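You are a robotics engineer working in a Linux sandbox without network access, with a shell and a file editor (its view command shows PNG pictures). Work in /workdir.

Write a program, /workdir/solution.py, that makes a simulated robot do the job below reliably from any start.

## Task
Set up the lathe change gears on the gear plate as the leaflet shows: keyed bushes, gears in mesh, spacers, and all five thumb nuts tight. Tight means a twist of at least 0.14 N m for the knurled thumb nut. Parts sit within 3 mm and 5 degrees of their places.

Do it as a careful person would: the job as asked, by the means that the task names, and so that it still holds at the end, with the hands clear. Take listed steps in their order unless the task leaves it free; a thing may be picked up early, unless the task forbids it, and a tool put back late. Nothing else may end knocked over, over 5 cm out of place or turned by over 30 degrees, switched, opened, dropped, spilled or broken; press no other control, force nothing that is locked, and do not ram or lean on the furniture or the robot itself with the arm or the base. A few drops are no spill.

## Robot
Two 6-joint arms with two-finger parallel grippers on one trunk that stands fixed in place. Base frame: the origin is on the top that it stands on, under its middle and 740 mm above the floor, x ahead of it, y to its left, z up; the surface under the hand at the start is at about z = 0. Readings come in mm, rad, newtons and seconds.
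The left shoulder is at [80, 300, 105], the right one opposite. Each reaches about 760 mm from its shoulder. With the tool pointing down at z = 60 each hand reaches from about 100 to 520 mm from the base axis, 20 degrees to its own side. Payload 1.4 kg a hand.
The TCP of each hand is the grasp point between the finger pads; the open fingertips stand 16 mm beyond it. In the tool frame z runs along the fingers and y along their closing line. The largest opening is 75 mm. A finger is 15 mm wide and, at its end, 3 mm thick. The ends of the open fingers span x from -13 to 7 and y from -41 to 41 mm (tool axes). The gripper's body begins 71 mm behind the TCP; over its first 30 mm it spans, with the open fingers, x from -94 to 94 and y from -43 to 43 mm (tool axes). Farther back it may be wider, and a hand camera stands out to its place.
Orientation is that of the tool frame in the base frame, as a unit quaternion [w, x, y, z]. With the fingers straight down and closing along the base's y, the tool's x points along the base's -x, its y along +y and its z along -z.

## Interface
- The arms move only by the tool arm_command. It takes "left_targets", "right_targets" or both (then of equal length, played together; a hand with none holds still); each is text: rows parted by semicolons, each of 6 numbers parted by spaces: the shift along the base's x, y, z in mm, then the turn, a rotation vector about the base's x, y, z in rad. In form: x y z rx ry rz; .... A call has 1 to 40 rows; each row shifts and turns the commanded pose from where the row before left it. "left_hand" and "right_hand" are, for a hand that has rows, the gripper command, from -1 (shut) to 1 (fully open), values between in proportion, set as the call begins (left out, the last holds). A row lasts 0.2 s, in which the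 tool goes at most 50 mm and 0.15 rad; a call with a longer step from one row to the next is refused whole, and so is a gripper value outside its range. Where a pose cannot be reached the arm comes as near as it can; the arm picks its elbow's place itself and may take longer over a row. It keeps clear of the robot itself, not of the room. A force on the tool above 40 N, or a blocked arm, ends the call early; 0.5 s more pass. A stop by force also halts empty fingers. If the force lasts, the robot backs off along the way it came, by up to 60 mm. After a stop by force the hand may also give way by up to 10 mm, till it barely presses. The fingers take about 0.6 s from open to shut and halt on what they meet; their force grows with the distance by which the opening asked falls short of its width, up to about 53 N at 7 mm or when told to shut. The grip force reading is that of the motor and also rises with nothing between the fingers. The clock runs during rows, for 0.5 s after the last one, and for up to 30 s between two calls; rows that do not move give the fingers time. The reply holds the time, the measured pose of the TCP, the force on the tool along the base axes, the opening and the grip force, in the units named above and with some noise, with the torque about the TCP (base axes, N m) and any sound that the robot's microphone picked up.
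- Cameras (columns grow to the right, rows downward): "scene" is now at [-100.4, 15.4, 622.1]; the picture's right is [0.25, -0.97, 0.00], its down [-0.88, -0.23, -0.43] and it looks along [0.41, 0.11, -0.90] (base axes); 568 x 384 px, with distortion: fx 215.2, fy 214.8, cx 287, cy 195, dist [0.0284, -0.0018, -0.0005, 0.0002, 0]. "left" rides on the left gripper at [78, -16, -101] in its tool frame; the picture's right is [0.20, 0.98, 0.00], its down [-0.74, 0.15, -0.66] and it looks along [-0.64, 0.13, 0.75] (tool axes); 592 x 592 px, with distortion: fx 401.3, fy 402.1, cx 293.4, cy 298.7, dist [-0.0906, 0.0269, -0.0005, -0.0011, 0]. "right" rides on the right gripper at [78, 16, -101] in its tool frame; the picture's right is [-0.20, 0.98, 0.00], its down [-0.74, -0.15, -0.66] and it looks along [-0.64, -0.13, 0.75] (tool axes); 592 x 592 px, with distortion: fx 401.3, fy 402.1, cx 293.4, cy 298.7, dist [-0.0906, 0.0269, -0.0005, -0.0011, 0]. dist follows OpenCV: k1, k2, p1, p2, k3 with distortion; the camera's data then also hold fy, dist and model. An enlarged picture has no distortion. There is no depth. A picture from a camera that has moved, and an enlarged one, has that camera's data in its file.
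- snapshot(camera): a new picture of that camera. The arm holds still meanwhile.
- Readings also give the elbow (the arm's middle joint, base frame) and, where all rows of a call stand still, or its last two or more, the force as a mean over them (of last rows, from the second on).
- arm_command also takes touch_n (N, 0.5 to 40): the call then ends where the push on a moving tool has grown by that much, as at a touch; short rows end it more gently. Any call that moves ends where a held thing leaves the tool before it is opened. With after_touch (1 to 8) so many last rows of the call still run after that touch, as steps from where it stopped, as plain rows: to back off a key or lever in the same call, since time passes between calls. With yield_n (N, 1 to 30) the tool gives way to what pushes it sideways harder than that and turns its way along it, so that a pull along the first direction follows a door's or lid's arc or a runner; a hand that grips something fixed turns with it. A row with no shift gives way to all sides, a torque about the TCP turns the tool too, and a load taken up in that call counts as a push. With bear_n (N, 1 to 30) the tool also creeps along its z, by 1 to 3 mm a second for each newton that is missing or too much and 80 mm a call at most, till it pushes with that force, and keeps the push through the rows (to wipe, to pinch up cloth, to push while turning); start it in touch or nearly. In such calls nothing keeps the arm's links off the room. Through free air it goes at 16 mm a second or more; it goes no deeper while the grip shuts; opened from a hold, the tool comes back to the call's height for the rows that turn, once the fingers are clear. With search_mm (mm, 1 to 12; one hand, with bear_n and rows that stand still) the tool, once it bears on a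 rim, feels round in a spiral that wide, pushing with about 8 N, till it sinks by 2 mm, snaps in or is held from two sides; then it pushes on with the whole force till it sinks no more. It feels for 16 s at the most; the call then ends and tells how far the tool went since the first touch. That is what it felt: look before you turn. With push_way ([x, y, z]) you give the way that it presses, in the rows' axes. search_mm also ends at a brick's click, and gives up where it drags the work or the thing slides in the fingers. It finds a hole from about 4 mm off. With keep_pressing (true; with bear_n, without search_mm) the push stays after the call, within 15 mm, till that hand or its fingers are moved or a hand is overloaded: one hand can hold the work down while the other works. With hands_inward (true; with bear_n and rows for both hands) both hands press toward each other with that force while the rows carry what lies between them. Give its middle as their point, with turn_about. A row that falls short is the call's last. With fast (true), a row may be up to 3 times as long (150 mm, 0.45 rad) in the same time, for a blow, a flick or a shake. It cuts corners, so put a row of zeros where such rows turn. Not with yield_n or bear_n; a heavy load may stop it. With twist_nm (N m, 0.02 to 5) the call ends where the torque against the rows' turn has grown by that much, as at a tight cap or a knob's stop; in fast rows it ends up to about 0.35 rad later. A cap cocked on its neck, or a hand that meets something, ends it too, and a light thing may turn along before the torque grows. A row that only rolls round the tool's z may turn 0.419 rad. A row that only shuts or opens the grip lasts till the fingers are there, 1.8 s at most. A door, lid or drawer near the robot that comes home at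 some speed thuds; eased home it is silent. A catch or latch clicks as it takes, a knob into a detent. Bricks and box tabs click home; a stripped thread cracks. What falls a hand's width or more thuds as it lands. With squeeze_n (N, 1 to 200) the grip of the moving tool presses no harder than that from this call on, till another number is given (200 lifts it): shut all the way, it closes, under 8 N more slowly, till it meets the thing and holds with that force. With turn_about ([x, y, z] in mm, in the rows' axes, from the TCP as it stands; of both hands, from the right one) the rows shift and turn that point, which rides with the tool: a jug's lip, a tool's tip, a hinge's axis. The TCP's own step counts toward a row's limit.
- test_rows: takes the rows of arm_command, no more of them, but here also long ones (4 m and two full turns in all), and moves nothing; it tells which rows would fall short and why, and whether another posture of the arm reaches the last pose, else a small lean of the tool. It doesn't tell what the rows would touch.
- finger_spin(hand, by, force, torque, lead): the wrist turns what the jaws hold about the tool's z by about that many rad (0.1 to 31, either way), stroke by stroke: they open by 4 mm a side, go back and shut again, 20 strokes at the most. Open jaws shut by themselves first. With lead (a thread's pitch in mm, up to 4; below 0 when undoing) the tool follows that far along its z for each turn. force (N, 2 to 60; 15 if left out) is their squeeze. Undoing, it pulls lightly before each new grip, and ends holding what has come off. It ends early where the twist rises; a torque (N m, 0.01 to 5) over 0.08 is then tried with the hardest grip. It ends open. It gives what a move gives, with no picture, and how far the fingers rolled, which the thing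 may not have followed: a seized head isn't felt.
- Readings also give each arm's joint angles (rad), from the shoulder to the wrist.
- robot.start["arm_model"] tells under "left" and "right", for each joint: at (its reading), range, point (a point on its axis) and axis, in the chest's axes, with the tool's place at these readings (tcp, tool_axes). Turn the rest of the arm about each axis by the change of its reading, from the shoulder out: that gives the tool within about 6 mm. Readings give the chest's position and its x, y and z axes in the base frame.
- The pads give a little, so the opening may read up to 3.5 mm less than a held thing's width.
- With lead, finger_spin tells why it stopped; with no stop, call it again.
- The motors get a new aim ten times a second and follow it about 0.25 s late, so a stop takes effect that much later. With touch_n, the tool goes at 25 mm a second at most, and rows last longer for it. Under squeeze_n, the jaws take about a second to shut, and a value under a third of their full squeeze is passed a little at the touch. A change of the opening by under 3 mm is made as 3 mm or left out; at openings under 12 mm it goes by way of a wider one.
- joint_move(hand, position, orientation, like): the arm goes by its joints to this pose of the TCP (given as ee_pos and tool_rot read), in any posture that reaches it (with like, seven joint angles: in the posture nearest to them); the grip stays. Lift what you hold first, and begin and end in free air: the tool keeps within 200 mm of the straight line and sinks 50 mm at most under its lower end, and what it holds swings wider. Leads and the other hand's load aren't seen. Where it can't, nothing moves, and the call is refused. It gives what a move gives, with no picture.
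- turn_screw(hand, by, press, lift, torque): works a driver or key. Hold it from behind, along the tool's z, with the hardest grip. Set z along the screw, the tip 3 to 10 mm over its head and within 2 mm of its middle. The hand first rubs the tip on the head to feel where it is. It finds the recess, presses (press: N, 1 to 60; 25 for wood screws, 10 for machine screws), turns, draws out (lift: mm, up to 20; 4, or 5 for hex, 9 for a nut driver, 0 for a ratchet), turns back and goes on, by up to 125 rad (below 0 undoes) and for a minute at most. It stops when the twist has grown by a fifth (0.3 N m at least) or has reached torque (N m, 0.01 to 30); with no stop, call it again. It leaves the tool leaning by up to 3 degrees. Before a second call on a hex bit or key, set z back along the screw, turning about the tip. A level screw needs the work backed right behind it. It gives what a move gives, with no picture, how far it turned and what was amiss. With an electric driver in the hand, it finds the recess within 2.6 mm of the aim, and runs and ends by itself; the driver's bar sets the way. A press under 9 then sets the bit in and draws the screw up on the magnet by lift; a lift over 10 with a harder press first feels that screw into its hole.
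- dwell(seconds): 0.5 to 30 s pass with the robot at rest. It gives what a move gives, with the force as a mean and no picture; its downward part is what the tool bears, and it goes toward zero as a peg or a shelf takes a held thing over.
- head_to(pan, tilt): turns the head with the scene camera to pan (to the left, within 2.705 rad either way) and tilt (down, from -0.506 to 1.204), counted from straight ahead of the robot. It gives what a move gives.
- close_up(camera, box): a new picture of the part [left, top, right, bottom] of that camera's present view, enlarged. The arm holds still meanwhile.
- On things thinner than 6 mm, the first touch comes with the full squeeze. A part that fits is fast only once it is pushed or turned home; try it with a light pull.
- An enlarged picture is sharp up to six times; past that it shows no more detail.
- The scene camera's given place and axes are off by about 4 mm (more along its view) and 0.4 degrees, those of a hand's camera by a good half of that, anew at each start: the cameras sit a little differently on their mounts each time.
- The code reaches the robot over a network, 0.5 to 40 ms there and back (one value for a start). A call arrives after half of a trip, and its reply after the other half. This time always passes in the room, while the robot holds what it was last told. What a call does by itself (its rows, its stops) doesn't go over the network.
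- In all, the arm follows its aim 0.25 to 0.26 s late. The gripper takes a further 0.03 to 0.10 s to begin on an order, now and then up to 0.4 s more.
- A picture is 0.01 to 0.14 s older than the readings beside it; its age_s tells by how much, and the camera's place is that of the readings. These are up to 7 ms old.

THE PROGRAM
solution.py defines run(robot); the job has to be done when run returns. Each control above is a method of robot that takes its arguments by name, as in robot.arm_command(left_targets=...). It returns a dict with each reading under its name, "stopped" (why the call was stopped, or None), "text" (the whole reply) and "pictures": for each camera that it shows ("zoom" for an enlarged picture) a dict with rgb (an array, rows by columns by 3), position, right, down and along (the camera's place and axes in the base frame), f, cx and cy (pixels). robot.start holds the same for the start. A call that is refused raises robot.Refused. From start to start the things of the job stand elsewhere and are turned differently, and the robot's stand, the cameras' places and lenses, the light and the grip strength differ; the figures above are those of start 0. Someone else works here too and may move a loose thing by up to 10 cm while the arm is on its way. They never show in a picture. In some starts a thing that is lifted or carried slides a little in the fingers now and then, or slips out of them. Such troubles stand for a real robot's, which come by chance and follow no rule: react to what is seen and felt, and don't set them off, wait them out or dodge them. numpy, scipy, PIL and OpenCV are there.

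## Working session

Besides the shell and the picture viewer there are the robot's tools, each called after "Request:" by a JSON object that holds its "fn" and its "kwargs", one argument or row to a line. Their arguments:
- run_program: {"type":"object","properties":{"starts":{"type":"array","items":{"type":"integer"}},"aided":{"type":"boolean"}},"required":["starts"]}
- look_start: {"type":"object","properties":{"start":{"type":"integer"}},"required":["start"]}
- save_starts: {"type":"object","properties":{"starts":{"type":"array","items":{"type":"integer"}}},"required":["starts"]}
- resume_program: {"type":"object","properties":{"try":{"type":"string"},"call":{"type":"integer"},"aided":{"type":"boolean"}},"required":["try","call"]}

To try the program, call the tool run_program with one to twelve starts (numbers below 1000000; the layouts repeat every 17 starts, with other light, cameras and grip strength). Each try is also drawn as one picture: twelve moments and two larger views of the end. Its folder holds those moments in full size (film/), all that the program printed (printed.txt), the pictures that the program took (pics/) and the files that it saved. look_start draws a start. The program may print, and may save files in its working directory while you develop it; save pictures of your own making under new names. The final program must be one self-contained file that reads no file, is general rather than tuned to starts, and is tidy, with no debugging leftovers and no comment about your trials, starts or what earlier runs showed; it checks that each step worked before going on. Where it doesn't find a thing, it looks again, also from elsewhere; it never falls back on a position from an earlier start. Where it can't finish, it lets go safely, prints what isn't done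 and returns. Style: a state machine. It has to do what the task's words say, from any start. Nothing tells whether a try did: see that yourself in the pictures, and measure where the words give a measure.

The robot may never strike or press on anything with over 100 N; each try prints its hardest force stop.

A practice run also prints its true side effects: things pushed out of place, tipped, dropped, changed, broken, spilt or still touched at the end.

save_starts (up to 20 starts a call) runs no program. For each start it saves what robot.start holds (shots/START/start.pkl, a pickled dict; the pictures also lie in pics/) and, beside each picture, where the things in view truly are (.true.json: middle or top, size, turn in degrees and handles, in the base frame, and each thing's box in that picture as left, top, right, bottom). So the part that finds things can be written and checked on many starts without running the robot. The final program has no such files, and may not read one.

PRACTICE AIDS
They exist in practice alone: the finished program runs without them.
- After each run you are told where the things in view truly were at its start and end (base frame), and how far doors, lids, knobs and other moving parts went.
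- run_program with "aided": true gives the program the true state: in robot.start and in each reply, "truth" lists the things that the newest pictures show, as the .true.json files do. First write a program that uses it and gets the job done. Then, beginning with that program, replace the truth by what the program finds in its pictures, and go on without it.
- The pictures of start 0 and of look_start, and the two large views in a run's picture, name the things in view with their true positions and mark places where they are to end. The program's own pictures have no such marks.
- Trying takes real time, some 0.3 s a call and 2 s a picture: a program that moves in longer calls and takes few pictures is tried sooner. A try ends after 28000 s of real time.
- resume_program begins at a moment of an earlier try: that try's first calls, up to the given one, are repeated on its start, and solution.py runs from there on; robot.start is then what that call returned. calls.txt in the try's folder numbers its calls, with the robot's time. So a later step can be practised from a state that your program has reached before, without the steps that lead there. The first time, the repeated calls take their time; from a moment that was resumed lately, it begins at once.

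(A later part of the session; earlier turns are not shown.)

Request:
{"fn": "run_program", "kwargs": {
  "starts": [0],
  "aided": true
}}

```text
start 0: the program ran to its end; ended at 193 s after 111 calls; force stops 0; side effects: cg nut4 is still touched; picture: runs/009_start0/film.png
truly, at the start (base frame, mm): keyed bush middle [294.0, -270.0, 14.0], turned -38.0 degrees; change gear middle [128.0, 513.0, 6.0], turned 17.0 degrees; gear spacer middle [378.0, -91.0, 6.0], turned 87.0 degrees; keyed bush middle [387.0, -207.0, 14.0], turned -148.0 degrees; change gear middle [441.0, 376.0, 6.0], turned 164.0 degrees; gear spacer middle [294.0, -90.0, 6.0], turned -117.0 degrees; keyed bush middle [444.0, 37.0, 14.0], turned -105.0 degrees; change gear middle [439.0, 157.0, 6.0], turned -119.0 degrees; change gear middle [256.0, 390.0, 6.0], turned -91.0 degrees; keyed bush middle [347.0, -283.0, 14.0], turned 150.0 degrees; change gear middle [321.0, 595.0, 6.0], turned -90.0 degrees; change gear middle [543.0, 391.0, 6.0], turned 28.0 degrees; keyed bush middle [460.0, -267.0, 14.0], turned 157.0 degrees; change gear middle [443.0, 542.0, 6.0], turned -8.0 degrees; gear spacer middle [412.0, -157.0, 6.0], turned 19.0 degrees; knurled thumb nut middle [139.0, -70.0, 8.0], turned -176.0 degrees
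truly, at the end (base frame, mm): keyed bush middle [294.0, -270.0, 14.0], turned -38.0 degrees; change gear middle [128.0, 513.0, 6.0], turned 17.0 degrees; gear spacer middle [378.0, -91.0, 6.0], turned 87.0 degrees; keyed bush middle [387.0, -207.0, 14.0], turned -148.0 degrees; change gear middle [441.0, 376.0, 6.0], turned 164.0 degrees; gear spacer middle [294.0, -90.0, 6.0], turned -117.0 degrees; keyed bush middle [293.0, 164.0, 36.0], turned -179.0 degrees; change gear middle [293.0, 163.0, 32.0], turned -179.0 degrees; change gear middle [256.0, 390.0, 6.0], turned -91.0 degrees; keyed bush middle [347.0, -283.0, 14.0], turned 150.0 degrees; change gear middle [543.0, 391.0, 6.0], turned 28.0 degrees; keyed bush middle [460.0, -267.0, 14.0], turned 157.0 degrees; change gear middle [443.0, 542.0, 6.0], turned -8.0 degrees; gear spacer middle [412.0, -157.0, 6.0], turned 19.0 degrees; knurled thumb nut middle [139.0, -70.0, 8.0], turned -176.0 degrees; knurled thumb nut middle [326.0, -177.0, 8.0], turned -53.0 degrees
```

```bash
cd /workdir; cat runs/009*/log.txt; tail -3 runs/009*/calls.txt
```

```text
[2 0s] mount 0.9819277108433735 [ 2.21  1.56 -2.42 -0.42 -0.28  0.11]
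[4 2s]   plate 0.87 626 [-1.26 -6.6   0.83 -1.53  0.03  0.66] sd [0.03 0.03 0.05 0.05 0.03 0.02]
[6 6s]   plate 0.82 411 [ 1.12 -1.11  0.66 -0.22 -0.31 -0.16] sd [0.04 0.05 0.1  0.06 0.05 0.03]
[8 10s]   plate 0.80 414 [-1.82  0.41 -1.28 -0.13  0.38  0.31] sd [0.05 0.05 0.11 0.06 0.05 0.03]
[10 15s]    ! arm_command ['left hand out of reach, approached as far as the arm can: row 11 (row 11: joint 4 at its end (1 is at the shoulder); short by 18.0 mm and 0.122 rad)'] None
[11 15s]   find keyed bush 0.78 0.91 0.87 vs guess [   2.1    -0.01   -0.55   -0.06    0.11 -109.81]
[11 15s] leeway 0.34615779803200986
[14 24s]   find keyed bush 0.79 0.89 1.98 vs guess [ 2.42  0.   -1.66  1.85 -0.67  3.81]
[15 28s] at grasp [ 0.01  0.09  0.89  0.19 -0.3   0.06] [-2.3, 1.7, 0.0]
[16 29s] gripped 14.6 53.0 [ 0.11  0.09  0.89  0.19 -0.3   0.06]
[18 30s]   find keyed bush 0.44 0.98 1.81 vs guess [-0.83 -1.25  0.49 -1.6   0.5   0.2 ]
[18 30s] held 14.6 [  -1.79    0.    -25.39   -0.04    0.38 -158.88] [-0.08 -0.26]
[19 31s]    ! arm_command ['left hand out of reach, approached as far as the arm can: row 1 (row 1: joint 4 at its end (1 is at the shoulder); short by 10.0 mm and 0.0 rad)'] None
[23 45s]   plate 0.86 464 [ 0.16 -0.9   0.02 -0.24 -0.05 -0.  ] sd [0.03 0.03 0.05 0.05 0.03 0.02]
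[24 45s]   find keyed bush 0.50 0.89 1.55 vs guess [ 1.93 -0.39 -1.67 -0.21 -1.45 -0.19]
[24 45s] over [ 0.37  2.3  -2.47  1.57 -0.06 -0.27]
[29 57s]   plate 0.86 497 [-0.59 -0.17 -0.01 -0.14 -0.05  0.15] sd [0.03 0.03 0.05 0.05 0.03 0.02]
[30 57s]   find keyed bush 0.47 0.89 1.69 vs guess [-0.05  0.05  0.11  0.03 -0.03  0.24]
[30 57s] over [ 1.27  0.35  0.62  0.32 -0.06  0.03]
[31 60s] z 57.0 [ 0.15 -0.61 -0.08 -0.04 -0.2  -0.08] [2.1, -1.9, 0.7] 14.6
[32 62s] z 51.0 [ 0.29  0.21  0.04 -0.06 -0.32  0.15] [2.6, -0.9, -0.8] 14.6
[33 65s] z 45.0 [ 0.34 -0.89  0.65 -0.06 -0.32 -0.19] [-1.4, -0.1, -1.1] 14.6
[34 68s] z 39.0 [ 0.97 -0.78  0.65  0.06 -0.34  0.51] [2.7, -2.4, 0.0] 14.6
[35 71s] z 33.0 [ 1.03 -0.66  0.87 -0.08 -0.43  0.15] [0.2, 0.5, -0.1] 14.6
[36 73s] z 27.0 [ 0.87 -0.34  0.07  0.08 -0.22  0.26] [-0.6, 0.9, -0.7] 14.6
[37 76s] z 20.2 [ 0.83 -0.32  1.5  -0.19 -0.41  0.15] [-0.2, -0.2, -0.4] 14.6
[38 78s] z 17.2 [ 0.86 -0.43  4.24 -0.39 -0.85  0.16] [-2.0, 0.3, 1.5] 14.6
[39 78s]   plate 0.89 410 [ 0.53  0.45  0.06  0.03 -0.02 -0.04] sd [0.03 0.03 0.04 0.05 0.03 0.02]
[40 78s]   find keyed bush 0.38 0.82 1.85 vs guess [-0.28 -0.03  0.59 -0.32 -0.22  0.28]
[40 78s] end [ 0.13  0.5   0.77  1.04 -0.69  0.47]
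[45 86s]   plate 0.85 456 [-0.36 -0.87 -0.02 -0.3  -0.09  0.17] sd [0.03 0.03 0.05 0.05 0.03 0.02]
[46 86s]   find keyed bush 0.71 0.85 1.87 vs guess [ 0.31  0.04  1.19 -0.33 -2.08  0.68]
[46 86s] released [-0.04  0.3   1.2   2.08 -0.34  0.68]
[48 89s]    ! arm_command ['left hand out of reach, approached as far as the arm can: row 7 (row 7: joint 4 at its end (1 is at the shoulder); short by 11.0 mm and 0.0 rad)'] None
[49 89s]   find gear 24 0.47 0.95 2.13 vs guess [   3.53    2.85   -2.09   -0.16    0.49 -119.03]
[49 89s] leeway 0.4854544518913435
[53 101s]   find gear 24 0.28 0.84 2.09 vs guess [ 0.44 -3.37 -0.18  0.04 -0.05 -0.17]
[54 103s] at grasp [ 1.26  1.04  3.34 -0.07 -0.46  0.2 ] [4.7, -1.0, 0.9]
[55 105s] gripped 51.0 52.6 [ 1.36  1.75  3.14 -0.22 -0.39  0.31]
[57 106s]   find gear 24 0.44 0.92 1.67 vs guess [-0.77 -0.37 -0.06 -0.    0.24 -0.15]
[57 106s] held 51.0 [  -3.05    0.12  -21.71   -0.11    1.33 -163.44] [-0.21 -0.9 ]
[60 112s]   plate 0.85 462 [ 1.11 -1.04  0.4  -0.19 -0.16 -0.13] sd [0.03 0.03 0.05 0.05 0.03 0.02]
[61 112s]   find gear 24 0.43 0.92 1.03 vs guess [-0.08  0.    0.11  0.01 -0.    0.01]
[61 112s] over [-1.92  1.61 -2.15  0.13  0.08  0.5 ]
[65 121s]   plate 0.88 454 [-0.92 -0.05 -0.22 -0.16  0.12  0.18] sd [0.03 0.03 0.05 0.05 0.03 0.02]
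[66 121s]   find gear 24 0.43 0.90 0.38 vs guess [ 0.01  0.01 -0.    0.02  0.    0.  ]
[66 121s] over [ 0.54 -0.41 -0.27  0.07  0.01 -0.14]
[67 124s] z 59.0 [ 1.1  -0.46  1.96 -0.15 -0.39  0.09] [2.0, -1.5, 0.2] 51.0
[68 126s] z 55.0 [ 0.34 -0.25  0.98  0.07 -0.42 -0.14] [-0.9, 0.3, -2.2] 51.0
[69 128s] z 51.0 [ 1.17 -0.95  0.87 -0.02 -0.29 -0.25] [-0.1, 0.1, -0.7] 51.0
[70 130s] z 47.0 [ 1.1  -1.05  2.29 -0.17 -0.5  -0.02] [0.5, 0.6, -0.6] 51.0
[71 133s] z 43.0 [ 0.94 -1.05  6.21 -0.45 -0.82 -0.13] [-0.5, 0.2, 2.2] 51.0
[72 135s] z 39.0 [-0.53 -0.02  1.78 -0.01 -0.18 -0.14] [-0.9, 1.0, -1.0] 51.0
[73 138s] z 35.0 [ 0.   -0.83  1.47  0.01 -0.07 -0.26] [-0.5, 0.6, -0.8] 51.0
[74 140s] z 31.0 [ 0.05 -0.02  0.81 -0.04 -0.41 -0.14] [0.3, -0.1, -1.5] 51.0
[75 142s] z 27.0 [-0.32 -0.42  1.71 -0.03 -0.3  -0.25] [-2.5, 1.6, -2.7] 51.0
[76 144s] z 23.5 [ 0.41 -0.22  2.72 -0.16 -0.39  0.09] [-0.9, -0.2, -1.6] 51.0
[77 147s] z 20.5 [ 0.43 -0.62  5.53 -0.3  -0.61 -0.02] [2.2, -0.7, 2.4] 51.0
[78 147s]   plate 0.91 350 [ 0.69  0.98 -0.05  0.25 -0.09  0.06] sd [0.03 0.03 0.04 0.05 0.03 0.02]
[79 147s]   find gear 24 0.35 0.87 0.98 vs guess [-0.04 -0.02  0.03 -0.01  0.16 -0.02]
[79 147s] end [ 0.11 -0.28  1.59  0.19 -0.23 -0.11]
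[84 154s]   plate 0.85 478 [ 0.71 -0.73  0.18 -0.14 -0.06  0.03] sd [0.03 0.03 0.05 0.05 0.03 0.02]
[85 154s]   find gear 24 0.47 0.92 1.16 vs guess [-0.39  0.    1.81 -0.01 -0.03 -0.14]
[85 154s] released [-0.   -0.4   1.81  0.03 -0.01 -0.14]
[88 158s]   find thumb nut 0.46 0.75 0.00 vs guess [ 6.13 -0.61  1.5  -2.36 -1.18  1.17]
[88 158s] leeway 0.7242613155278494
[90 161s]   find thumb nut 0.48 0.88 0.00 vs guess [-0.64  0.38  0.84  0.04  0.43 -0.05]
[91 164s] at grasp [ 0.34 -1.41  1.41 -0.29 -0.06 -0.1 ] [1.1, -0.1, 1.5]
[92 166s] gripped 22.7 52.4 [ 0.44 -1.41  1.41 -0.29 -0.06 -0.26]
[94 167s]   find thumb nut 0.37 0.91 0.00 vs guess [ 0.16 -0.49 -0.89  0.72 -0.61  0.08]
[94 167s] held 22.7 [ -1.04   0.25 -21.79  -0.39  -1.68  61.63] [ 1.57 -0.5 ]
[97 174s]   plate 0.78 277 [ 0.21 -0.61 -0.53 -0.17  0.35  0.08] sd [0.06 0.04 0.09 0.07 0.05 0.03]
[98 174s]   find thumb nut 0.39 0.96 0.00 vs guess [ 0.02  0.09 -0.09  0.08  0.   -0.13]
[98 174s] over [ 0.18  1.48 -1.11  0.18  0.16 -0.24]
[101 181s]   plate 0.78 281 [-0.08 -0.03  0.11 -0.02  0.06 -0.09] sd [0.06 0.04 0.09 0.06 0.05 0.03]
[102 181s]   find thumb nut 0.38 0.96 0.00 vs guess [-0.   -0.16  0.15 -0.23 -0.15  0.01]
[102 181s] over [-0.   -0.19  0.52  0.2  -0.33 -0.14]
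[103 183s] z 61.0 [ 0.86  0.59  0.24  0.03 -0.39  0.22] [1.1, -0.6, 0.9] 22.7
[104 184s] z 59.0 [-0.05  1.01 -0.6   0.08  0.02  0.27] [-1.1, -0.3, -1.4] 22.7
[105 186s] z 57.0 [-0.15 -0.02  0.   -0.03 -0.03  0.27] [0.1, -0.4, -2.1] 22.7
[106 188s] z 55.0 [ 0.16  0.37  2.   -0.03 -0.03  0.27] [0.8, -0.5, 1.0] 22.7
[107 190s] z 53.0 [ 0.08  0.16  3.83 -0.28 -0.29  0.37] [1.2, -0.8, 2.6] 22.7
[108 191s] z 51.0 [ 0.29  0.34  5.84 -0.38 -0.34  0.68] [-0.2, -1.7, 2.7] 22.7
[109 193s] z 48.0 [-0.09 -0.09  8.67 -0.38 -0.6   0.53] [-1.9, 0.4, 2.9] 22.7
[110 193s]   plate 0.77 275 [ 0.45  0.06 -0.29  0.15 -0.02 -0.07] sd [0.06 0.04 0.09 0.06 0.05 0.03]
[111 193s]   find thumb nut 0.40 0.93 0.00 vs guess [ 0.03  0.3   0.05  1.77 -0.12 -0.71]
[111 193s] end [-0.56  0.25  5.    0.58  1.41 -0.12]
109 193.3 s arm_command
110 193.4 s snapshot
111 193.5 s close_up
```

```bash
cd /workdir && ls -la . src dev runs && wc -l src/*.py dev/*.py && cat src/a_geom.py src/b_shape.py
```

```text
.:
total 44
drwxr-xr-x  9 agent agent 4096 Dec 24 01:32 .
drwxr-xr-x 22 root  root  4096 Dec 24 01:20 ..
drwxr-xr-x  3 agent agent 4096 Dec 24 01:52 dev
-rw-r--r--  1 agent agent  673 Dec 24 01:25 mont.py
drwxr-xr-x  2 agent agent 4096 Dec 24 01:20 pics
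drwxr-xr-x 11 agent agent 4096 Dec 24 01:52 runs
drwxr-xr-x 19 agent agent 4096 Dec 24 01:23 shots
-rw-r--r--  1 agent agent  966 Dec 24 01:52 solution.py
drwxr-xr-x  3 agent agent 4096 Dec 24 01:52 src
drwxr-xr-x  3 agent agent 4096 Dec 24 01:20 start0
drwxr-xr-x  2 agent agent 4096 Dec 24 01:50 tmp

dev:
total 104
drwxr-xr-x 3 agent agent 4096 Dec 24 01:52 .
drwxr-xr-x 9 agent agent 4096 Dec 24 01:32 ..
drwxr-xr-x 2 agent agent 4096 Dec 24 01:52 __pycache__
-rw-r--r-- 1 agent agent 1612 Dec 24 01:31 a1.py
-rw-r--r-- 1 agent agent 1756 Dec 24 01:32 a2.py
-rw-r--r-- 1 agent agent 1025 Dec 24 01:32 a3.py
-rw-r--r-- 1 agent agent 1570 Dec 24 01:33 a4.py
-rw-r--r-- 1 agent agent  762 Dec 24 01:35 a5.py
-rw-r--r-- 1 agent agent 1093 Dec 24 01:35 a6.py
-rw-r--r-- 1 agent agent  740 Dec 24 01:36 a7.py
-rw-r--r-- 1 agent agent  644 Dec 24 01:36 a8.py
-rw-r--r-- 1 agent agent 1904 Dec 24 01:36 a9.py
-rw-r--r-- 1 agent agent  806 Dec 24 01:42 b1.py
-rw-r--r-- 1 agent agent 1625 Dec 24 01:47 b2.py
-rw-r--r-- 1 agent agent 1927 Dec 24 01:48 b3.py
-rw-r--r-- 1 agent agent  543 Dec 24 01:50 b4.py
-rw-r--r-- 1 agent agent 2219 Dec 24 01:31 base.py
-rw-r--r-- 1 agent agent 1790 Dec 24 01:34 bundle.py
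-rw-r--r-- 1 agent agent 1161 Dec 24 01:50 c1.py
-rw-r--r-- 1 agent agent 3029 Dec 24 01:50 c2.py
-rw-r--r-- 1 agent agent  551 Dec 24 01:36 kin0.py
-rw-r--r-- 1 agent agent 3336 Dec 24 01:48 parts0.py
-rw-r--r-- 1 agent agent  979 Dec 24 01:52 rec.py
-rw-r--r-- 1 agent agent 1977 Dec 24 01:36 shapes0.py
-rw-r--r-- 1 agent agent 4240 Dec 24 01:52 sk.py

runs:
total 44
drwxr-xr-x 11 agent agent 4096 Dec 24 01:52 .
drwxr-xr-x  9 agent agent 4096 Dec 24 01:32 ..
drwxr-xr-x  3 agent agent 4096 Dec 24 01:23 002_start0
drwxr-xr-x  4 agent agent 4096 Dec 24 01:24 003_start0
drwxr-xr-x  4 agent agent 4096 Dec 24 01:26 004_start0
drwxr-xr-x  4 agent agent 4096 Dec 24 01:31 005_start0
drwxr-xr-x  4 agent agent 4096 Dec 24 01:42 006_start0
drwxr-xr-x  4 agent agent 4096 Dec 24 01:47 007_start0
drwxr-xr-x  4 agent agent 4096 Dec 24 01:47 007_start1
drwxr-xr-x  4 agent agent 4096 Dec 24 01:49 008_start0
drwxr-xr-x  4 agent agent 4096 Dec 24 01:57 009_start0

src:
total 60
drwxr-xr-x 3 agent agent  4096 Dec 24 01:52 .
drwxr-xr-x 9 agent agent  4096 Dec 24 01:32 ..
drwxr-xr-x 2 agent agent  4096 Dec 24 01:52 __pycache__
-rw-r--r-- 1 agent agent  2548 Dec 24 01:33 a_geom.py
-rw-r--r-- 1 agent agent  5076 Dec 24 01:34 b_shape.py
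-rw-r--r-- 1 agent agent 10740 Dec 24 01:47 c_vision.py
-rw-r--r-- 1 agent agent  5753 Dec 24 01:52 d_parts.py
-rw-r--r-- 1 agent agent  3391 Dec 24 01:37 e_kin.py
-rw-r--r-- 1 agent agent  9019 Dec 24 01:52 f_arm.py
  100 src/a_geom.py
   93 src/b_shape.py
  196 src/c_vision.py
  126 src/d_parts.py
   60 src/e_kin.py
  186 src/f_arm.py
   34 dev/a1.py
   27 dev/a2.py
   12 dev/a3.py
   30 dev/a4.py
   16 dev/a5.py
   22 dev/a6.py
   14 dev/a7.py
   11 dev/a8.py
   32 dev/a9.py
   14 dev/b1.py
   23 dev/b2.py
   26 dev/b3.py
    8 dev/b4.py
   48 dev/base.py
   30 dev/bundle.py
   23 dev/c1.py
   42 dev/c2.py
   11 dev/kin0.py
   53 dev/parts0.py
   15 dev/rec.py
   34 dev/shapes0.py
   72 dev/sk.py
 1358 total
"""Sets up the lathe change gears on the gear plate, as the leaflet shows.

Lengths are in mm and angles in rad. A pose is a 4 x 4 matrix.
"""
import itertools
from dataclasses import dataclass, field

import cv2
import numpy as np
from scipy import ndimage
from scipy.spatial.transform import Rotation

# ---------------------------------------------------------------- geometry

DEG = np.pi / 180
UP = np.array([0.0, 0.0, 1.0])
FINGERS_DOWN = np.diag([-1.0, 1.0, -1.0])
norm = np.linalg.norm


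def turn(vector):
    return cv2.Rodrigues(np.asarray(vector, float))[0]


def turn_z(angle):
    c, s = np.cos(angle), np.sin(angle)
    return np.array([[c, -s, 0], [s, c, 0], [0, 0, 1]])


def turn_vector(matrix):
    return Rotation.from_matrix(matrix[:3, :3]).as_rotvec()


def pose(rotation=None, place=(0, 0, 0)):
    result = np.eye(4)
    if rotation is not None:
        result[:3, :3] = rotation[:3, :3]
    result[:3, 3] = place
    return result


def upright(x, y, z=0.0, yaw=0.0):
    return pose(turn_z(yaw), (x, y, z))


def inverse(frame):
    return pose(frame[:3, :3].T, -frame[:3, :3].T @ frame[:3, 3])


def apply(frame, points):
    return np.asarray(points, float) @ frame[:3, :3].T + frame[:3, 3]


def nudge(step):
    """The pose of a small step: a shift, then a rotation vector."""
    return pose(turn(step[3:]), step[:3])


def step_of(frame):
    return np.r_[frame[:3, 3], turn_vector(frame)]


def offset(goal, start):
    """The shift and the turn, in the outer axes, that lead from start to goal."""
    return np.r_[goal[:3, 3] - start[:3, 3], turn_vector(goal[:3, :3] @ start[:3, :3].T)]


def shifted(frame, step):
    """The frame after a shift and, if given, a turn in the outer axes."""
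    rotation = turn(step[3:]) @ frame[:3, :3] if len(step) > 3 else frame
    return pose(rotation, frame[:3, 3] + step[:3])


def raised(frame, height):
    return shifted(frame, height * UP)


def yaw_of(frame):
    return np.arctan2(frame[1, 0] - frame[0, 1], frame[0, 0] + frame[1, 1])


def lean_of(frame):
    return np.arccos(np.clip(frame[2, 2], -1, 1))


def wrap(angle, period=2 * np.pi):
    return (angle + period / 2) % period - period / 2


def unit(vectors):
    return vectors / np.maximum(norm(vectors, axis=-1, keepdims=True), 1e-12)


def ring(radius, count, first=0.0, last=2 * np.pi):
    angles = np.linspace(first, last, count, endpoint=last - first < 6.28)
    return radius * np.c_[np.cos(angles), np.sin(angles)]


def at_height(points, z):
    return np.c_[points, np.full(len(points), float(z))]
from a_geom import *
# ---------------------------------------------------------------- shapes


class Shape:
    """The edges of a thing, with a map of its heights that tells what it hides.

    An edge point has a place, a direction and a vector across each of the two faces that meet there.
    """

    def __init__(self, half_size, cell):
        self.samples, self.marks, self.cones = [], [], []
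        self.half_size, self.cell = np.array(half_size, float), cell
        columns, rows = np.ceil(2 * self.half_size / cell).astype(int) + 1
        self.heights = np.full((rows, columns), -1.0, np.float32)
        self.top = 0.0

    def add(self, points, ways, one_side, other_side, mark=False):
        """Adds edge points. Marked ones tell which way round the thing is."""
        self.samples.append(np.stack(np.broadcast_arrays(points, ways, one_side, other_side), 1))
        self.marks.append(np.full(len(points), mark))

    def sweep(self, points, normals, profile, mark=False):
        """Adds the inner corners of a profile of (outward, z) that runs along an outline."""
        layers = [at_height(points + out * normals, z) for out, z in profile]
        ways = at_height(normals[:, ::-1] * (-1, 1), 0)
        for before, here, after in zip(layers, layers[1:], layers[2:]):
            self.add(here, ways, before - here, after - here, mark)

    def straight(self, start, end, profile, count, mark=False):
        """Sweeps a profile along a line whose outward side is its right."""
        way = np.subtract(end, start, dtype=float)
        shares = (np.arange(count)[:, None] + 1.0) / (count + 1)
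        self.sweep(start + shares * way, np.tile(unit(way[::-1] * (1, -1)), (count, 1)), profile, mark)

    def round(self, profile, count, centre=(0, 0), first=0.0, last=2 * np.pi):
        """Sweeps a profile of (radius, z) round a centre."""
        self.sweep(np.tile(centre, (count, 1)), ring(1.0, count, first, last), profile)

    def post(self, before, corner, after, low, high, count, mark=False):
        """Adds the upright edge at a corner of an outline."""
        points = np.c_[np.tile(corner, (count, 1)), np.linspace(low, high, count + 2)[1:-1]]
        self.add(points, UP, np.r_[np.subtract(before, corner), 0],
                 np.r_[np.subtract(after, corner), 0], mark)

    def cone(self, low, high, count, centre=(0, 0)):
        """Adds the outline of a round face from (radius, z) low to (radius, z) high."""
        for radius, z in np.linspace(low, high, count + 2)[1:-1]:
            self.cones.append((*centre, z, radius, (high[0] - low[0]) / (high[1] - low[1])))

    def fill(self, outline, z):
        cells = np.round((np.asarray(outline) + self.half_size) / self.cell * 16)
        cv2.fillPoly(self.heights, [cells.astype(np.int32)], float(z), shift=4)
        self.top = max(self.top, z)

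    def finish(self):
        self.heights = cv2.erode(self.heights, np.ones((3, 3)))
        self.samples = np.concatenate(self.samples)
        self.cones = np.reshape(self.cones, (-1, 5))
        self.marks = np.concatenate(self.marks + [np.zeros(2 * len(self.cones), bool)])
        return self

    def edges(self, eye):
        """All edge points, their directions and how far the next edge seems to be from each."""
        points, ways, one_side, other_side = self.samples.transpose(1, 0, 2)
        across = unit(np.cross(points - eye, ways))
        one, other = (one_side * across).sum(1), (other_side * across).sum(1)
        found = [(points, ways, np.where(one * other > 0, np.inf, np.minimum(abs(one), abs(other))))]
        centres, radii, slopes = self.cones[:, :3], self.cones[:, 3], self.cones[:, 4]
        away = eye - centres
        spread = (radii + slopes * away[:, 2]) / np.maximum(norm(away[:, :2], axis=1), 1e-6)
        for side in (-1, 1):
            angles = np.arctan2(away[:, 1], away[:, 0]) + side * np.arccos(np.clip(spread, -1, 1))
            rays = np.c_[np.cos(angles), np.sin(angles), 0 * angles]
            found.append((centres + rays * radii[:, None], unit(rays * slopes[:, None] + UP),
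                          np.where(abs(spread) < 0.5, np.inf, 0)))
        return [np.concatenate(column) for column in zip(*found)]

    def hides(self, points, eye):
        """Which of the points this thing hides from the eye (all in its own frame)."""
        rays = unit(eye - points)
        rays[abs(rays) < 1e-9] = 1e-9
        low = (np.r_[-self.half_size, 0] - points) / rays
        high = (np.r_[self.half_size, self.top] - points) / rays
        enter = np.maximum(np.minimum(low, high).max(1), 0.3)
        leave = np.maximum(low, high).min(1)
        hidden = leave > enter
        shares = np.linspace(0, 1, 28) ** 1.6
        along = enter[hidden, None] + shares * (leave - enter)[hidden, None]
        probes = points[hidden, None] + along[..., None] * rays[hidden, None]
        cells = np.round((probes[..., :2] + self.half_size) / self.cell).astype(int)
        hidden[hidden] = (self.heights[cells[..., 1], cells[..., 0]] > probes[..., 2] + 0.1).any(1)
        return hidden
```

```bash
cd /workdir && cat src/c_vision.py src/d_parts.py
```

```text
from b_shape import *
# ---------------------------------------------------------------- fitting shapes to pictures


class View:
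    """A picture with its lens. `pose` is the camera's pose as the robot reads it."""

    def __init__(self, picture):
        self.rgb = np.ascontiguousarray(picture["rgb"], np.uint8)
        self.size = np.array(self.rgb.shape[1::-1])
        self.focal = np.array([picture["f"], picture.get("fy", picture["f"])])
        self.centre = np.array([picture["cx"], picture["cy"]]) - 0.5
        self.dist = np.array(picture.get("dist", np.zeros(5)), float)
        u, _, v = np.linalg.svd(np.c_[picture["right"], picture["down"], picture["along"]])
        self.pose = pose(u @ v, picture["position"])
        self.tone = cv2.GaussianBlur(np.log(self.rgb + np.float32(25)) * 100, (0, 0), 0.8)
        self.clear = np.ones(self.rgb.shape[:2], np.uint8)
        self.maps = {}

    def project(self, points):
        """Pixels of points that are given in the camera's frame."""
        flat = np.clip(points[..., :2] / np.maximum(points[..., 2:], 1.0), -3, 3)
        x, y = flat[..., 0], flat[..., 1]
        k1, k2, p1, p2, k3 = self.dist
        r2 = np.minimum(x * x + y * y, 4.0)
        gain = 1 + r2 * (k1 + r2 * (k2 + r2 * k3))
        bent = np.stack([x * gain + 2 * p1 * x * y + p2 * (r2 + 2 * x * x),
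                         y * gain + 2 * p2 * x * y + p1 * (r2 + 2 * y * y)], -1)
        return bent * self.focal + self.centre

    def shows(self, pixels, border=4):
        inside = ((pixels >= border) & (pixels < self.size - 1 - border)).all(-1)
        cells = np.clip(np.round(pixels), 0, self.size - 1).astype(int)
        return inside & (self.clear[cells[..., 1], cells[..., 0]] > 0)

    def sample(self, pixels, image=None):
        flat = np.asarray(pixels, np.float32).reshape(-1, 2)
        padded = np.resize(flat, (len(flat) // 1000 + 1, 1000, 2))
        values = cv2.remap(self.tone if image is None else image, padded, None,
                           cv2.INTER_LINEAR, borderMode=cv2.BORDER_REPLICATE)
        values = values.reshape(padded.size // 2, -1)
        return values[:len(flat)].reshape(*np.shape(pixels)[:-1], values.shape[1])

    def trace(self, points, ways):
        """Pixels of edge points (camera frame) and the edges' normals there."""
        pixels = self.project(points)
        along = unit(self.project(points + 0.05 * ways) - pixels)
        return pixels, along[..., ::-1] * (-1, 1)

    def contrast(self, pixels, normals, width=1.2):
        """How surely, from 0 to 1, an edge with this normal passes through each pixel."""
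        along = normals[..., ::-1] * (-1, 1)
        across, beside = (norm(self.sample(pixels + width * way) - self.sample(pixels - width * way),
                               axis=-1) for way in (normals, along))
        return np.maximum(across - beside, 0) / (across + beside + 12)

    def edge_maps(self, shrink):
        """For eight directions of the normal: how well each pixel of a smaller copy suits it."""
        if shrink not in self.maps:
            small = cv2.resize(self.tone, None, fx=1 / shrink, fy=1 / shrink, interpolation=cv2.INTER_AREA)
            slope = (cv2.Sobel(small, -1, 1, 0) + 1j * cv2.Sobel(small, -1, 0, 1)) / 4
            doubled = (slope ** 2).sum(-1)
            doubled /= abs(doubled) + 8.0 ** 2
            doubled *= cv2.resize(self.clear, small.shape[1::-1], interpolation=cv2.INTER_NEAREST)
            self.maps[shrink] = [(doubled * np.exp(-0.25j * np.pi * k)).real.astype(np.float32)
                                 for k in range(8)]
        return self.maps[shrink]

    def match(self, pixels, normals, shrink, reach):
        """How well the edges suit the picture at each shift of up to `reach` shrunk pixels."""
        maps = self.edge_maps(shrink)
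        rows, columns = maps[0].shape
        kinds = np.round(np.arctan2(normals[:, 1], normals[:, 0]) * 8 / np.pi).astype(int) % 8
        corners = np.round((pixels + 0.5) / shrink - 0.5).astype(int) - reach
        side = 2 * reach + 1
        scores = np.zeros((side, side), np.float32)
        for (x, y), kind in zip(corners, kinds):
            left, top, right, bottom = max(x, 0), max(y, 0), min(x + side, columns), min(y + side, rows)
            if right > left and bottom > top:
                scores[top - y:bottom - y, left - x:right - x] += maps[kind][top:bottom, left:right]
        return scores / max(len(pixels), 1)

    def steps_near(self, pixels, normals, reach, count=4):
        """The strongest steps in tone along each normal: their distances and their weights."""
        spacing = max(1.0, reach / 14)
        offsets = np.arange(-np.ceil(reach / spacing) - 2, np.ceil(reach / spacing) + 3) * spacing
        lines = pixels[:, None] + offsets[:, None] * normals[:, None]
        along = (normals[:, ::-1] * (-1, 1))[:, None]
        tones = np.mean([self.sample(lines + k * along) for k in (-1.5, 0, 1.5)], 0)
        slopes = norm(tones[:, 2:] - tones[:, :-2], axis=-1)
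        before, here, after = slopes[:, :-2], slopes[:, 1:-1], slopes[:, 2:]
        peaks = np.where((here > before) & (here >= after), here, 0)
        fine = 0.5 * (before - after) / np.minimum(before - 2 * here + after, -1e-6)
        best = np.argsort(-peaks, axis=1)[:, :count]
        peaks = np.maximum(np.take_along_axis(peaks, best, 1) - 3, 0)
        places = offsets[2:-2][best] + spacing * np.clip(np.take_along_axis(fine, best, 1), -1, 1)
        return places, peaks / (peaks + 10) * np.sqrt(peaks / (peaks[:, :1] + 1e-6))


@dataclass
class Fit:
    pose: np.ndarray          # the thing in the camera's frame
    weight: np.ndarray        # what the pictures tell of a small step of it (inverse covariance)
    share: float              # the share of its visible edges that were found
    count: int                # how many edge points were in view


def visible_edges(group, frame, blockers=(), room=0.5, marked=False):
    """The edges of a group of (shape, pose) that the camera sees with some room round them."""
    eye = inverse(frame)[:3, 3]
    found = []
    for shape, place in group:
        points, ways, rooms = shape.edges(apply(inverse(place), eye))
        found.append((apply(place, points), ways @ place[:3, :3].T, rooms, shape.marks))
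    points, ways, rooms, marks = (np.concatenate(column) for column in zip(*found))
    seen = (rooms > room) & (norm(np.cross(ways, unit(points - eye)), axis=1) > 0.2)
    if marked:
        seen &= marks
    for shape, place in itertools.chain(group, blockers):
        back = inverse(place)
        seen[seen] = ~shape.hides(apply(back, points[seen]), apply(back, eye))
    return points[seen], ways[seen], marks[seen]


def fit_pose(views, group, start, spread, reaches, blockers=(), prior=None):
    """Moves a group of shapes from `start` (camera frame) until its edges lie on those in the views.

    `spread` says how far it may be from `prior` along and about its own axes; `reaches` are the
    distances within which edges are sought, pass by pass.
    """
    frame, prior = start, start if prior is None else prior
    stiffness = np.diag(np.asarray(spread, float) ** -2.0)
    weight, found, count = np.zeros((6, 6)), 0.0, 0
    for reach in reaches:
        points, ways, _ = visible_edges(group, frame, blockers, 1.2 * reach)
        seen = apply(frame, points)
        sets = []
        for view in views:
            pixels, normals = view.trace(seen, ways @ frame[:3, :3].T)
            ok = view.shows(pixels) & (seen[:, 2] > 20)
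            if ok.sum() > 3:
                scale = view.focal[0] / np.median(seen[ok, 2])
                span = max(reach * scale, 2.5)
                steps = view.steps_near(pixels[ok], normals[ok], span)
                sets.append((view, points[ok], pixels[ok], normals[ok], *steps, span, scale))
        for narrowing in (0.6, 0.45, 0.35, 0.28):
            weight, pull, found, count = np.zeros((6, 6)), np.zeros(6), 0.0, 0
            for view, own, pixels, normals, places, strengths, span, scale in sets:
                seen = apply(frame, own)
                now = view.project(seen)
                misses = places - ((now - pixels) * normals).sum(1)[:, None]
                odds = strengths * np.exp(-0.5 * (misses / (narrowing * span)) ** 2)
                total = odds.sum(1) + 1e-9
                miss = (odds * misses).sum(1) / total
                trust = total / (total + 0.25) / (0.6 ** 2 + (0.08 * scale) ** 2)
                slope = np.stack([((view.project(seen + 0.01 * axis) - now) * normals).sum(1) / 0.01
                                  for axis in frame[:3, :3].T], 1)
                rows = np.c_[slope, np.cross(own, slope)]
                weight += rows.T @ (rows * trust[:, None])
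                pull += rows.T @ (trust * miss)
                close = abs(misses) < max(0.9, 0.22 * scale)
                found += (close & (strengths > 0.15)).any(1).sum()
                count += len(own)
            drift = step_of(inverse(prior) @ frame)
            frame = frame @ nudge(np.linalg.solve(weight + stiffness, 1.3 * pull - stiffness @ drift))
    return Fit(frame, weight, found / max(count, 1), count)


def seek(view, group, frame, reach, grain=0.6, blockers=()):
    """Slides a group's picture by up to `reach` mm to where it suits best: (score, frame)."""
    points, ways, marks = visible_edges(group, frame, blockers, grain)
    seen = apply(frame, points[~marks])
    pixels, normals = view.trace(seen, ways[~marks] @ frame[:3, :3].T)
    near = (abs(pixels - view.size / 2) < view.size).all(1)
    if near.sum() < 10:
        return 0.0, frame
    middle = np.median(seen[near], 0)
    scale = view.focal[0] / middle[2]
    shrink = max(1, round(grain * scale))
    cells = int(np.ceil(reach * scale / shrink))
    scores = cv2.GaussianBlur(view.match(pixels[near], normals[near], shrink, cells), (0, 0), 0.7)
    shift = (np.array(np.unravel_index(scores.argmax(), scores.shape))[::-1] - cells) * shrink
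    swing = np.cross(unit(middle), unit(middle + np.r_[shift / scale, 0]))
    return float(scores.max()), pose(turn(swing)) @ frame


def mark_scores(view, shape, frame, yaws, blockers=()):
    """How well the key or keyway suits the picture with the part turned by each yaw."""
    scores = []
    for yaw in yaws:
        points, ways, marks = visible_edges([(shape, pose(turn_z(yaw)))], frame, blockers, marked=True)
        pixels, normals = view.trace(apply(frame, points), ways @ frame[:3, :3].T)
        ok = view.shows(pixels)
        width = max(1.2, 0.25 * view.focal[0] / frame[2, 3])
        scores.append((view.contrast(pixels[ok], normals[ok], width) - 0.12).sum() / np.sqrt(ok.sum() + 8))
    return np.array(scores)
from c_vision import *
# ---------------------------------------------------------------- the kit

PLATE_HALF = np.array([150.24, 62.0])
PLATE_TOP = 21.2
STUD_TOP = 60.0
STUDS = np.array([(-90.96, 0.95), (-48.15, 20.91), (-3.52, 0.09), (47.44, 18.66), (90.24, -1.29)])
FLANGE = 3.3
BUSH_HEIGHT = 26.8
GEAR_HEIGHT = 11.0
NUT_HEIGHT = 14.5
SQUARE = np.array([(-1, -1), (1, -1), (1, 1), (-1, 1), (-1, -1)])


def plate_shape():
    shape = Shape((153, 66), 0.25)
    foot = SQUARE * PLATE_HALF + (0, 1.94)
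    corners = SQUARE * (117.97, 47.7)
    side = [(0, 6.2), (10.74, 6.2), (10.74, PLATE_TOP - 2.2), (8.68, PLATE_TOP), (0, PLATE_TOP)]
    quarters = [((k + 2) * np.pi / 2, (k + 3) * np.pi / 2) for k in range(4)]
    shape.fill(foot, 3.8)
    for k in range(4):
        shape.straight(foot[k], foot[k + 1], [(-9, 0), (0, 0), (0, 3.8), (-2, 3.8)], (50, 22)[k % 2])
        shape.straight(corners[k], corners[k + 1], side, (44, 20)[k % 2])
        shape.round(side, 6, corners[k], *quarters[k])
        bolt = SQUARE[k] * (139.75, 50.37) + (0, 1.94)
        shape.round([(12, 5.5), (6.4, 5.5), (5, 5.5)], 14, bolt)
        shape.fill(ring(4.6, 12) + bolt, 10)
    for radius, z in side[2:4]:
        shape.fill(np.vstack([ring(radius, 8, *quarters[k]) + corners[k] for k in range(4)]), z)
    for stud in STUDS:
        shape.round([(0, PLATE_TOP), (4.86, PLATE_TOP), (4.86, 47.9), (3, STUD_TOP), (0, STUD_TOP)], 16, stud)
        shape.cone((4.86, PLATE_TOP), (4.86, 47.9), 8, stud)
        shape.fill(ring(4.86, 24) + stud, 47.9)
        shape.fill(ring(3.7, 24) + stud, STUD_TOP - 1)
    return shape.finish()


def add_keyed_bore(shape, radius, wall):
    half, depth = 2.32, radius + 2.54
    gap = np.arcsin(half / radius)
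    mouth = radius * np.cos(gap)
    shape.round([(wall, 0), (radius, 0), (radius, GEAR_HEIGHT), (wall, GEAR_HEIGHT)], 40,
                first=gap + 0.08, last=2 * np.pi - gap - 0.08)
    keyway = [(mouth, -half), (depth, -half), (depth, half), (mouth, half)]
    for start, end, count in zip(keyway, keyway[1:], (4, 6, 4)):
        shape.straight(start, end, [(0, 0), (0, GEAR_HEIGHT), (3, GEAR_HEIGHT)], count, mark=True)
    shape.fill(ring(radius, 48), -1)
    shape.fill(keyway, -1)


def spacer_shape():
    shape = Shape((15, 15), 0.1)
    shape.round([(8, 0), (13.92, 0), (13.92, GEAR_HEIGHT), (8, GEAR_HEIGHT)], 60)
    shape.cone((13.92, 0), (13.92, GEAR_HEIGHT), 5)
    shape.fill(ring(13.92, 64), GEAR_HEIGHT)
    add_keyed_bore(shape, 8.07, 13.92)
    return shape.finish()


def gear_shape(teeth):
    """A gear of module 2, whose pitch radius equals its count of teeth. A tooth faces the keyway."""
    shape = Shape((teeth + 3, teeth + 3), 0.1)
    flank = np.array([(-2.52, 1.62), (-1, 1.6), (0, 1.34), (1, 0.98), (2, 0.47)]) + (teeth, 0)
    tooth = np.vstack([flank * (1, -1), flank[::-1]])
    outline = np.vstack([tooth @ turn_z(2 * np.pi * k / teeth)[:2, :2].T for k in range(teeth)])
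    side = [(-2, 0.45), (0, 0.45), (0, 10.42), (-2, 10.42)]
    for k, (corner, after) in enumerate(zip(outline, np.roll(outline, -1, 0))):
        shape.straight(corner, after, side if 1 < k % 10 < 7 else side[1:], 1)
        if k % 10 in (4, 5):
            shape.post(outline[k - 1], corner, after, 0, GEAR_HEIGHT, 2)
    shape.fill(outline, 10.42)
    shape.fill(ring(teeth - 3.5, 64), GEAR_HEIGHT)
    add_keyed_bore(shape, 8.07, teeth - 3)
    return shape.finish()


def bush_shape():
    shape, top = Shape((14, 14), 0.1), BUSH_HEIGHT
    shape.round([(8, 0.3), (12.9, 0.3), (12.9, FLANGE - 0.3), (7.86, FLANGE)], 60)
    shape.round([(7.86, FLANGE), (7.86, top - 1.05), (6.97, top), (5.82, top), (5.12, top - 0.96),
                 (5.12, 0)], 40)
    shape.cone((7.86, FLANGE), (7.86, top - 1), 12)
    key = [(7.6, -1.88), (10.1, -1.88), (10.1, 1.88), (7.6, 1.88)]
    shape.straight(key[1], key[2], [(0, FLANGE), (0, top - 4.5), (-2.5, top - 2)], 6, mark=True)
    for k in (1, 2):
        shape.post(*key[k - 1:k + 2], FLANGE, top - 4.5, 6, mark=True)
        ramp = np.linspace((*key[k], top - 4.5), (7.6, key[k][1], top - 2), 6)[1:-1]
        shape.add(ramp, unit(ramp[1] - ramp[0]), -5 * UP, np.array([0, -2 * key[k][1], 0]), mark=True)
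    for outline, z in [(ring(12.6, 64), FLANGE - 0.3), (key, top - 4.5), (ring(7.86, 48), top - 1.05),
                       (ring(6.97, 48), top), (ring(5.82, 48), top - 0.96), (ring(5.12, 48), -1)]:
        shape.fill(outline, z)
    return shape.finish()


def nut_shape():
    shape, top = Shape((13, 13), 0.1), NUT_HEIGHT
    outline = ring(1, 64) * np.tile([12, 11.3], 32)[:, None]
    for corner, after in zip(outline, np.roll(outline, -1, 0)):
        shape.straight(corner, after, [(-3, 1.2), (0, 1.2), (0, top - 0.7), (-6, top)], 1)
    shape.round([(11, top), (4.88, top), (4.16, top - 0.88), (4.16, 0)], 32)
    shape.cone((11.95, 0), (11.95, top), 6)
    for edge, z in [(outline, top - 0.7), (ring(10.8, 48), top), (ring(4.88, 48), top - 0.88),
                    (ring(4.16, 48), -1)]:
        shape.fill(edge, z)
    return shape.finish()


@dataclass(eq=False)
class Kind:
    name: str
    shape: Shape
    radius: float
    height: float
    width: float              # between the fingers
    tips: float               # the fingertips' height over its underside when it is held
    teeth: int = 0            # teeth or ribs round it
    keyed: bool = True


PLATE = plate_shape()
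BUSH = Kind("keyed bush", bush_shape(), 13, BUSH_HEIGHT, 15.7, 9)
SPACER = Kind("spacer", spacer_shape(), 14, GEAR_HEIGHT, 27.8, 2.5)
NUT = Kind("thumb nut", nut_shape(), 12, NUT_HEIGHT, 24, 3.5, teeth=32, keyed=False)
GEARS = {n: Kind(f"gear {n}", gear_shape(n), n + 2, GEAR_HEIGHT, 2 * n + 4, 2.5, teeth=n)
         for n in (20, 22, 24, 25, 26, 27, 28)}
```

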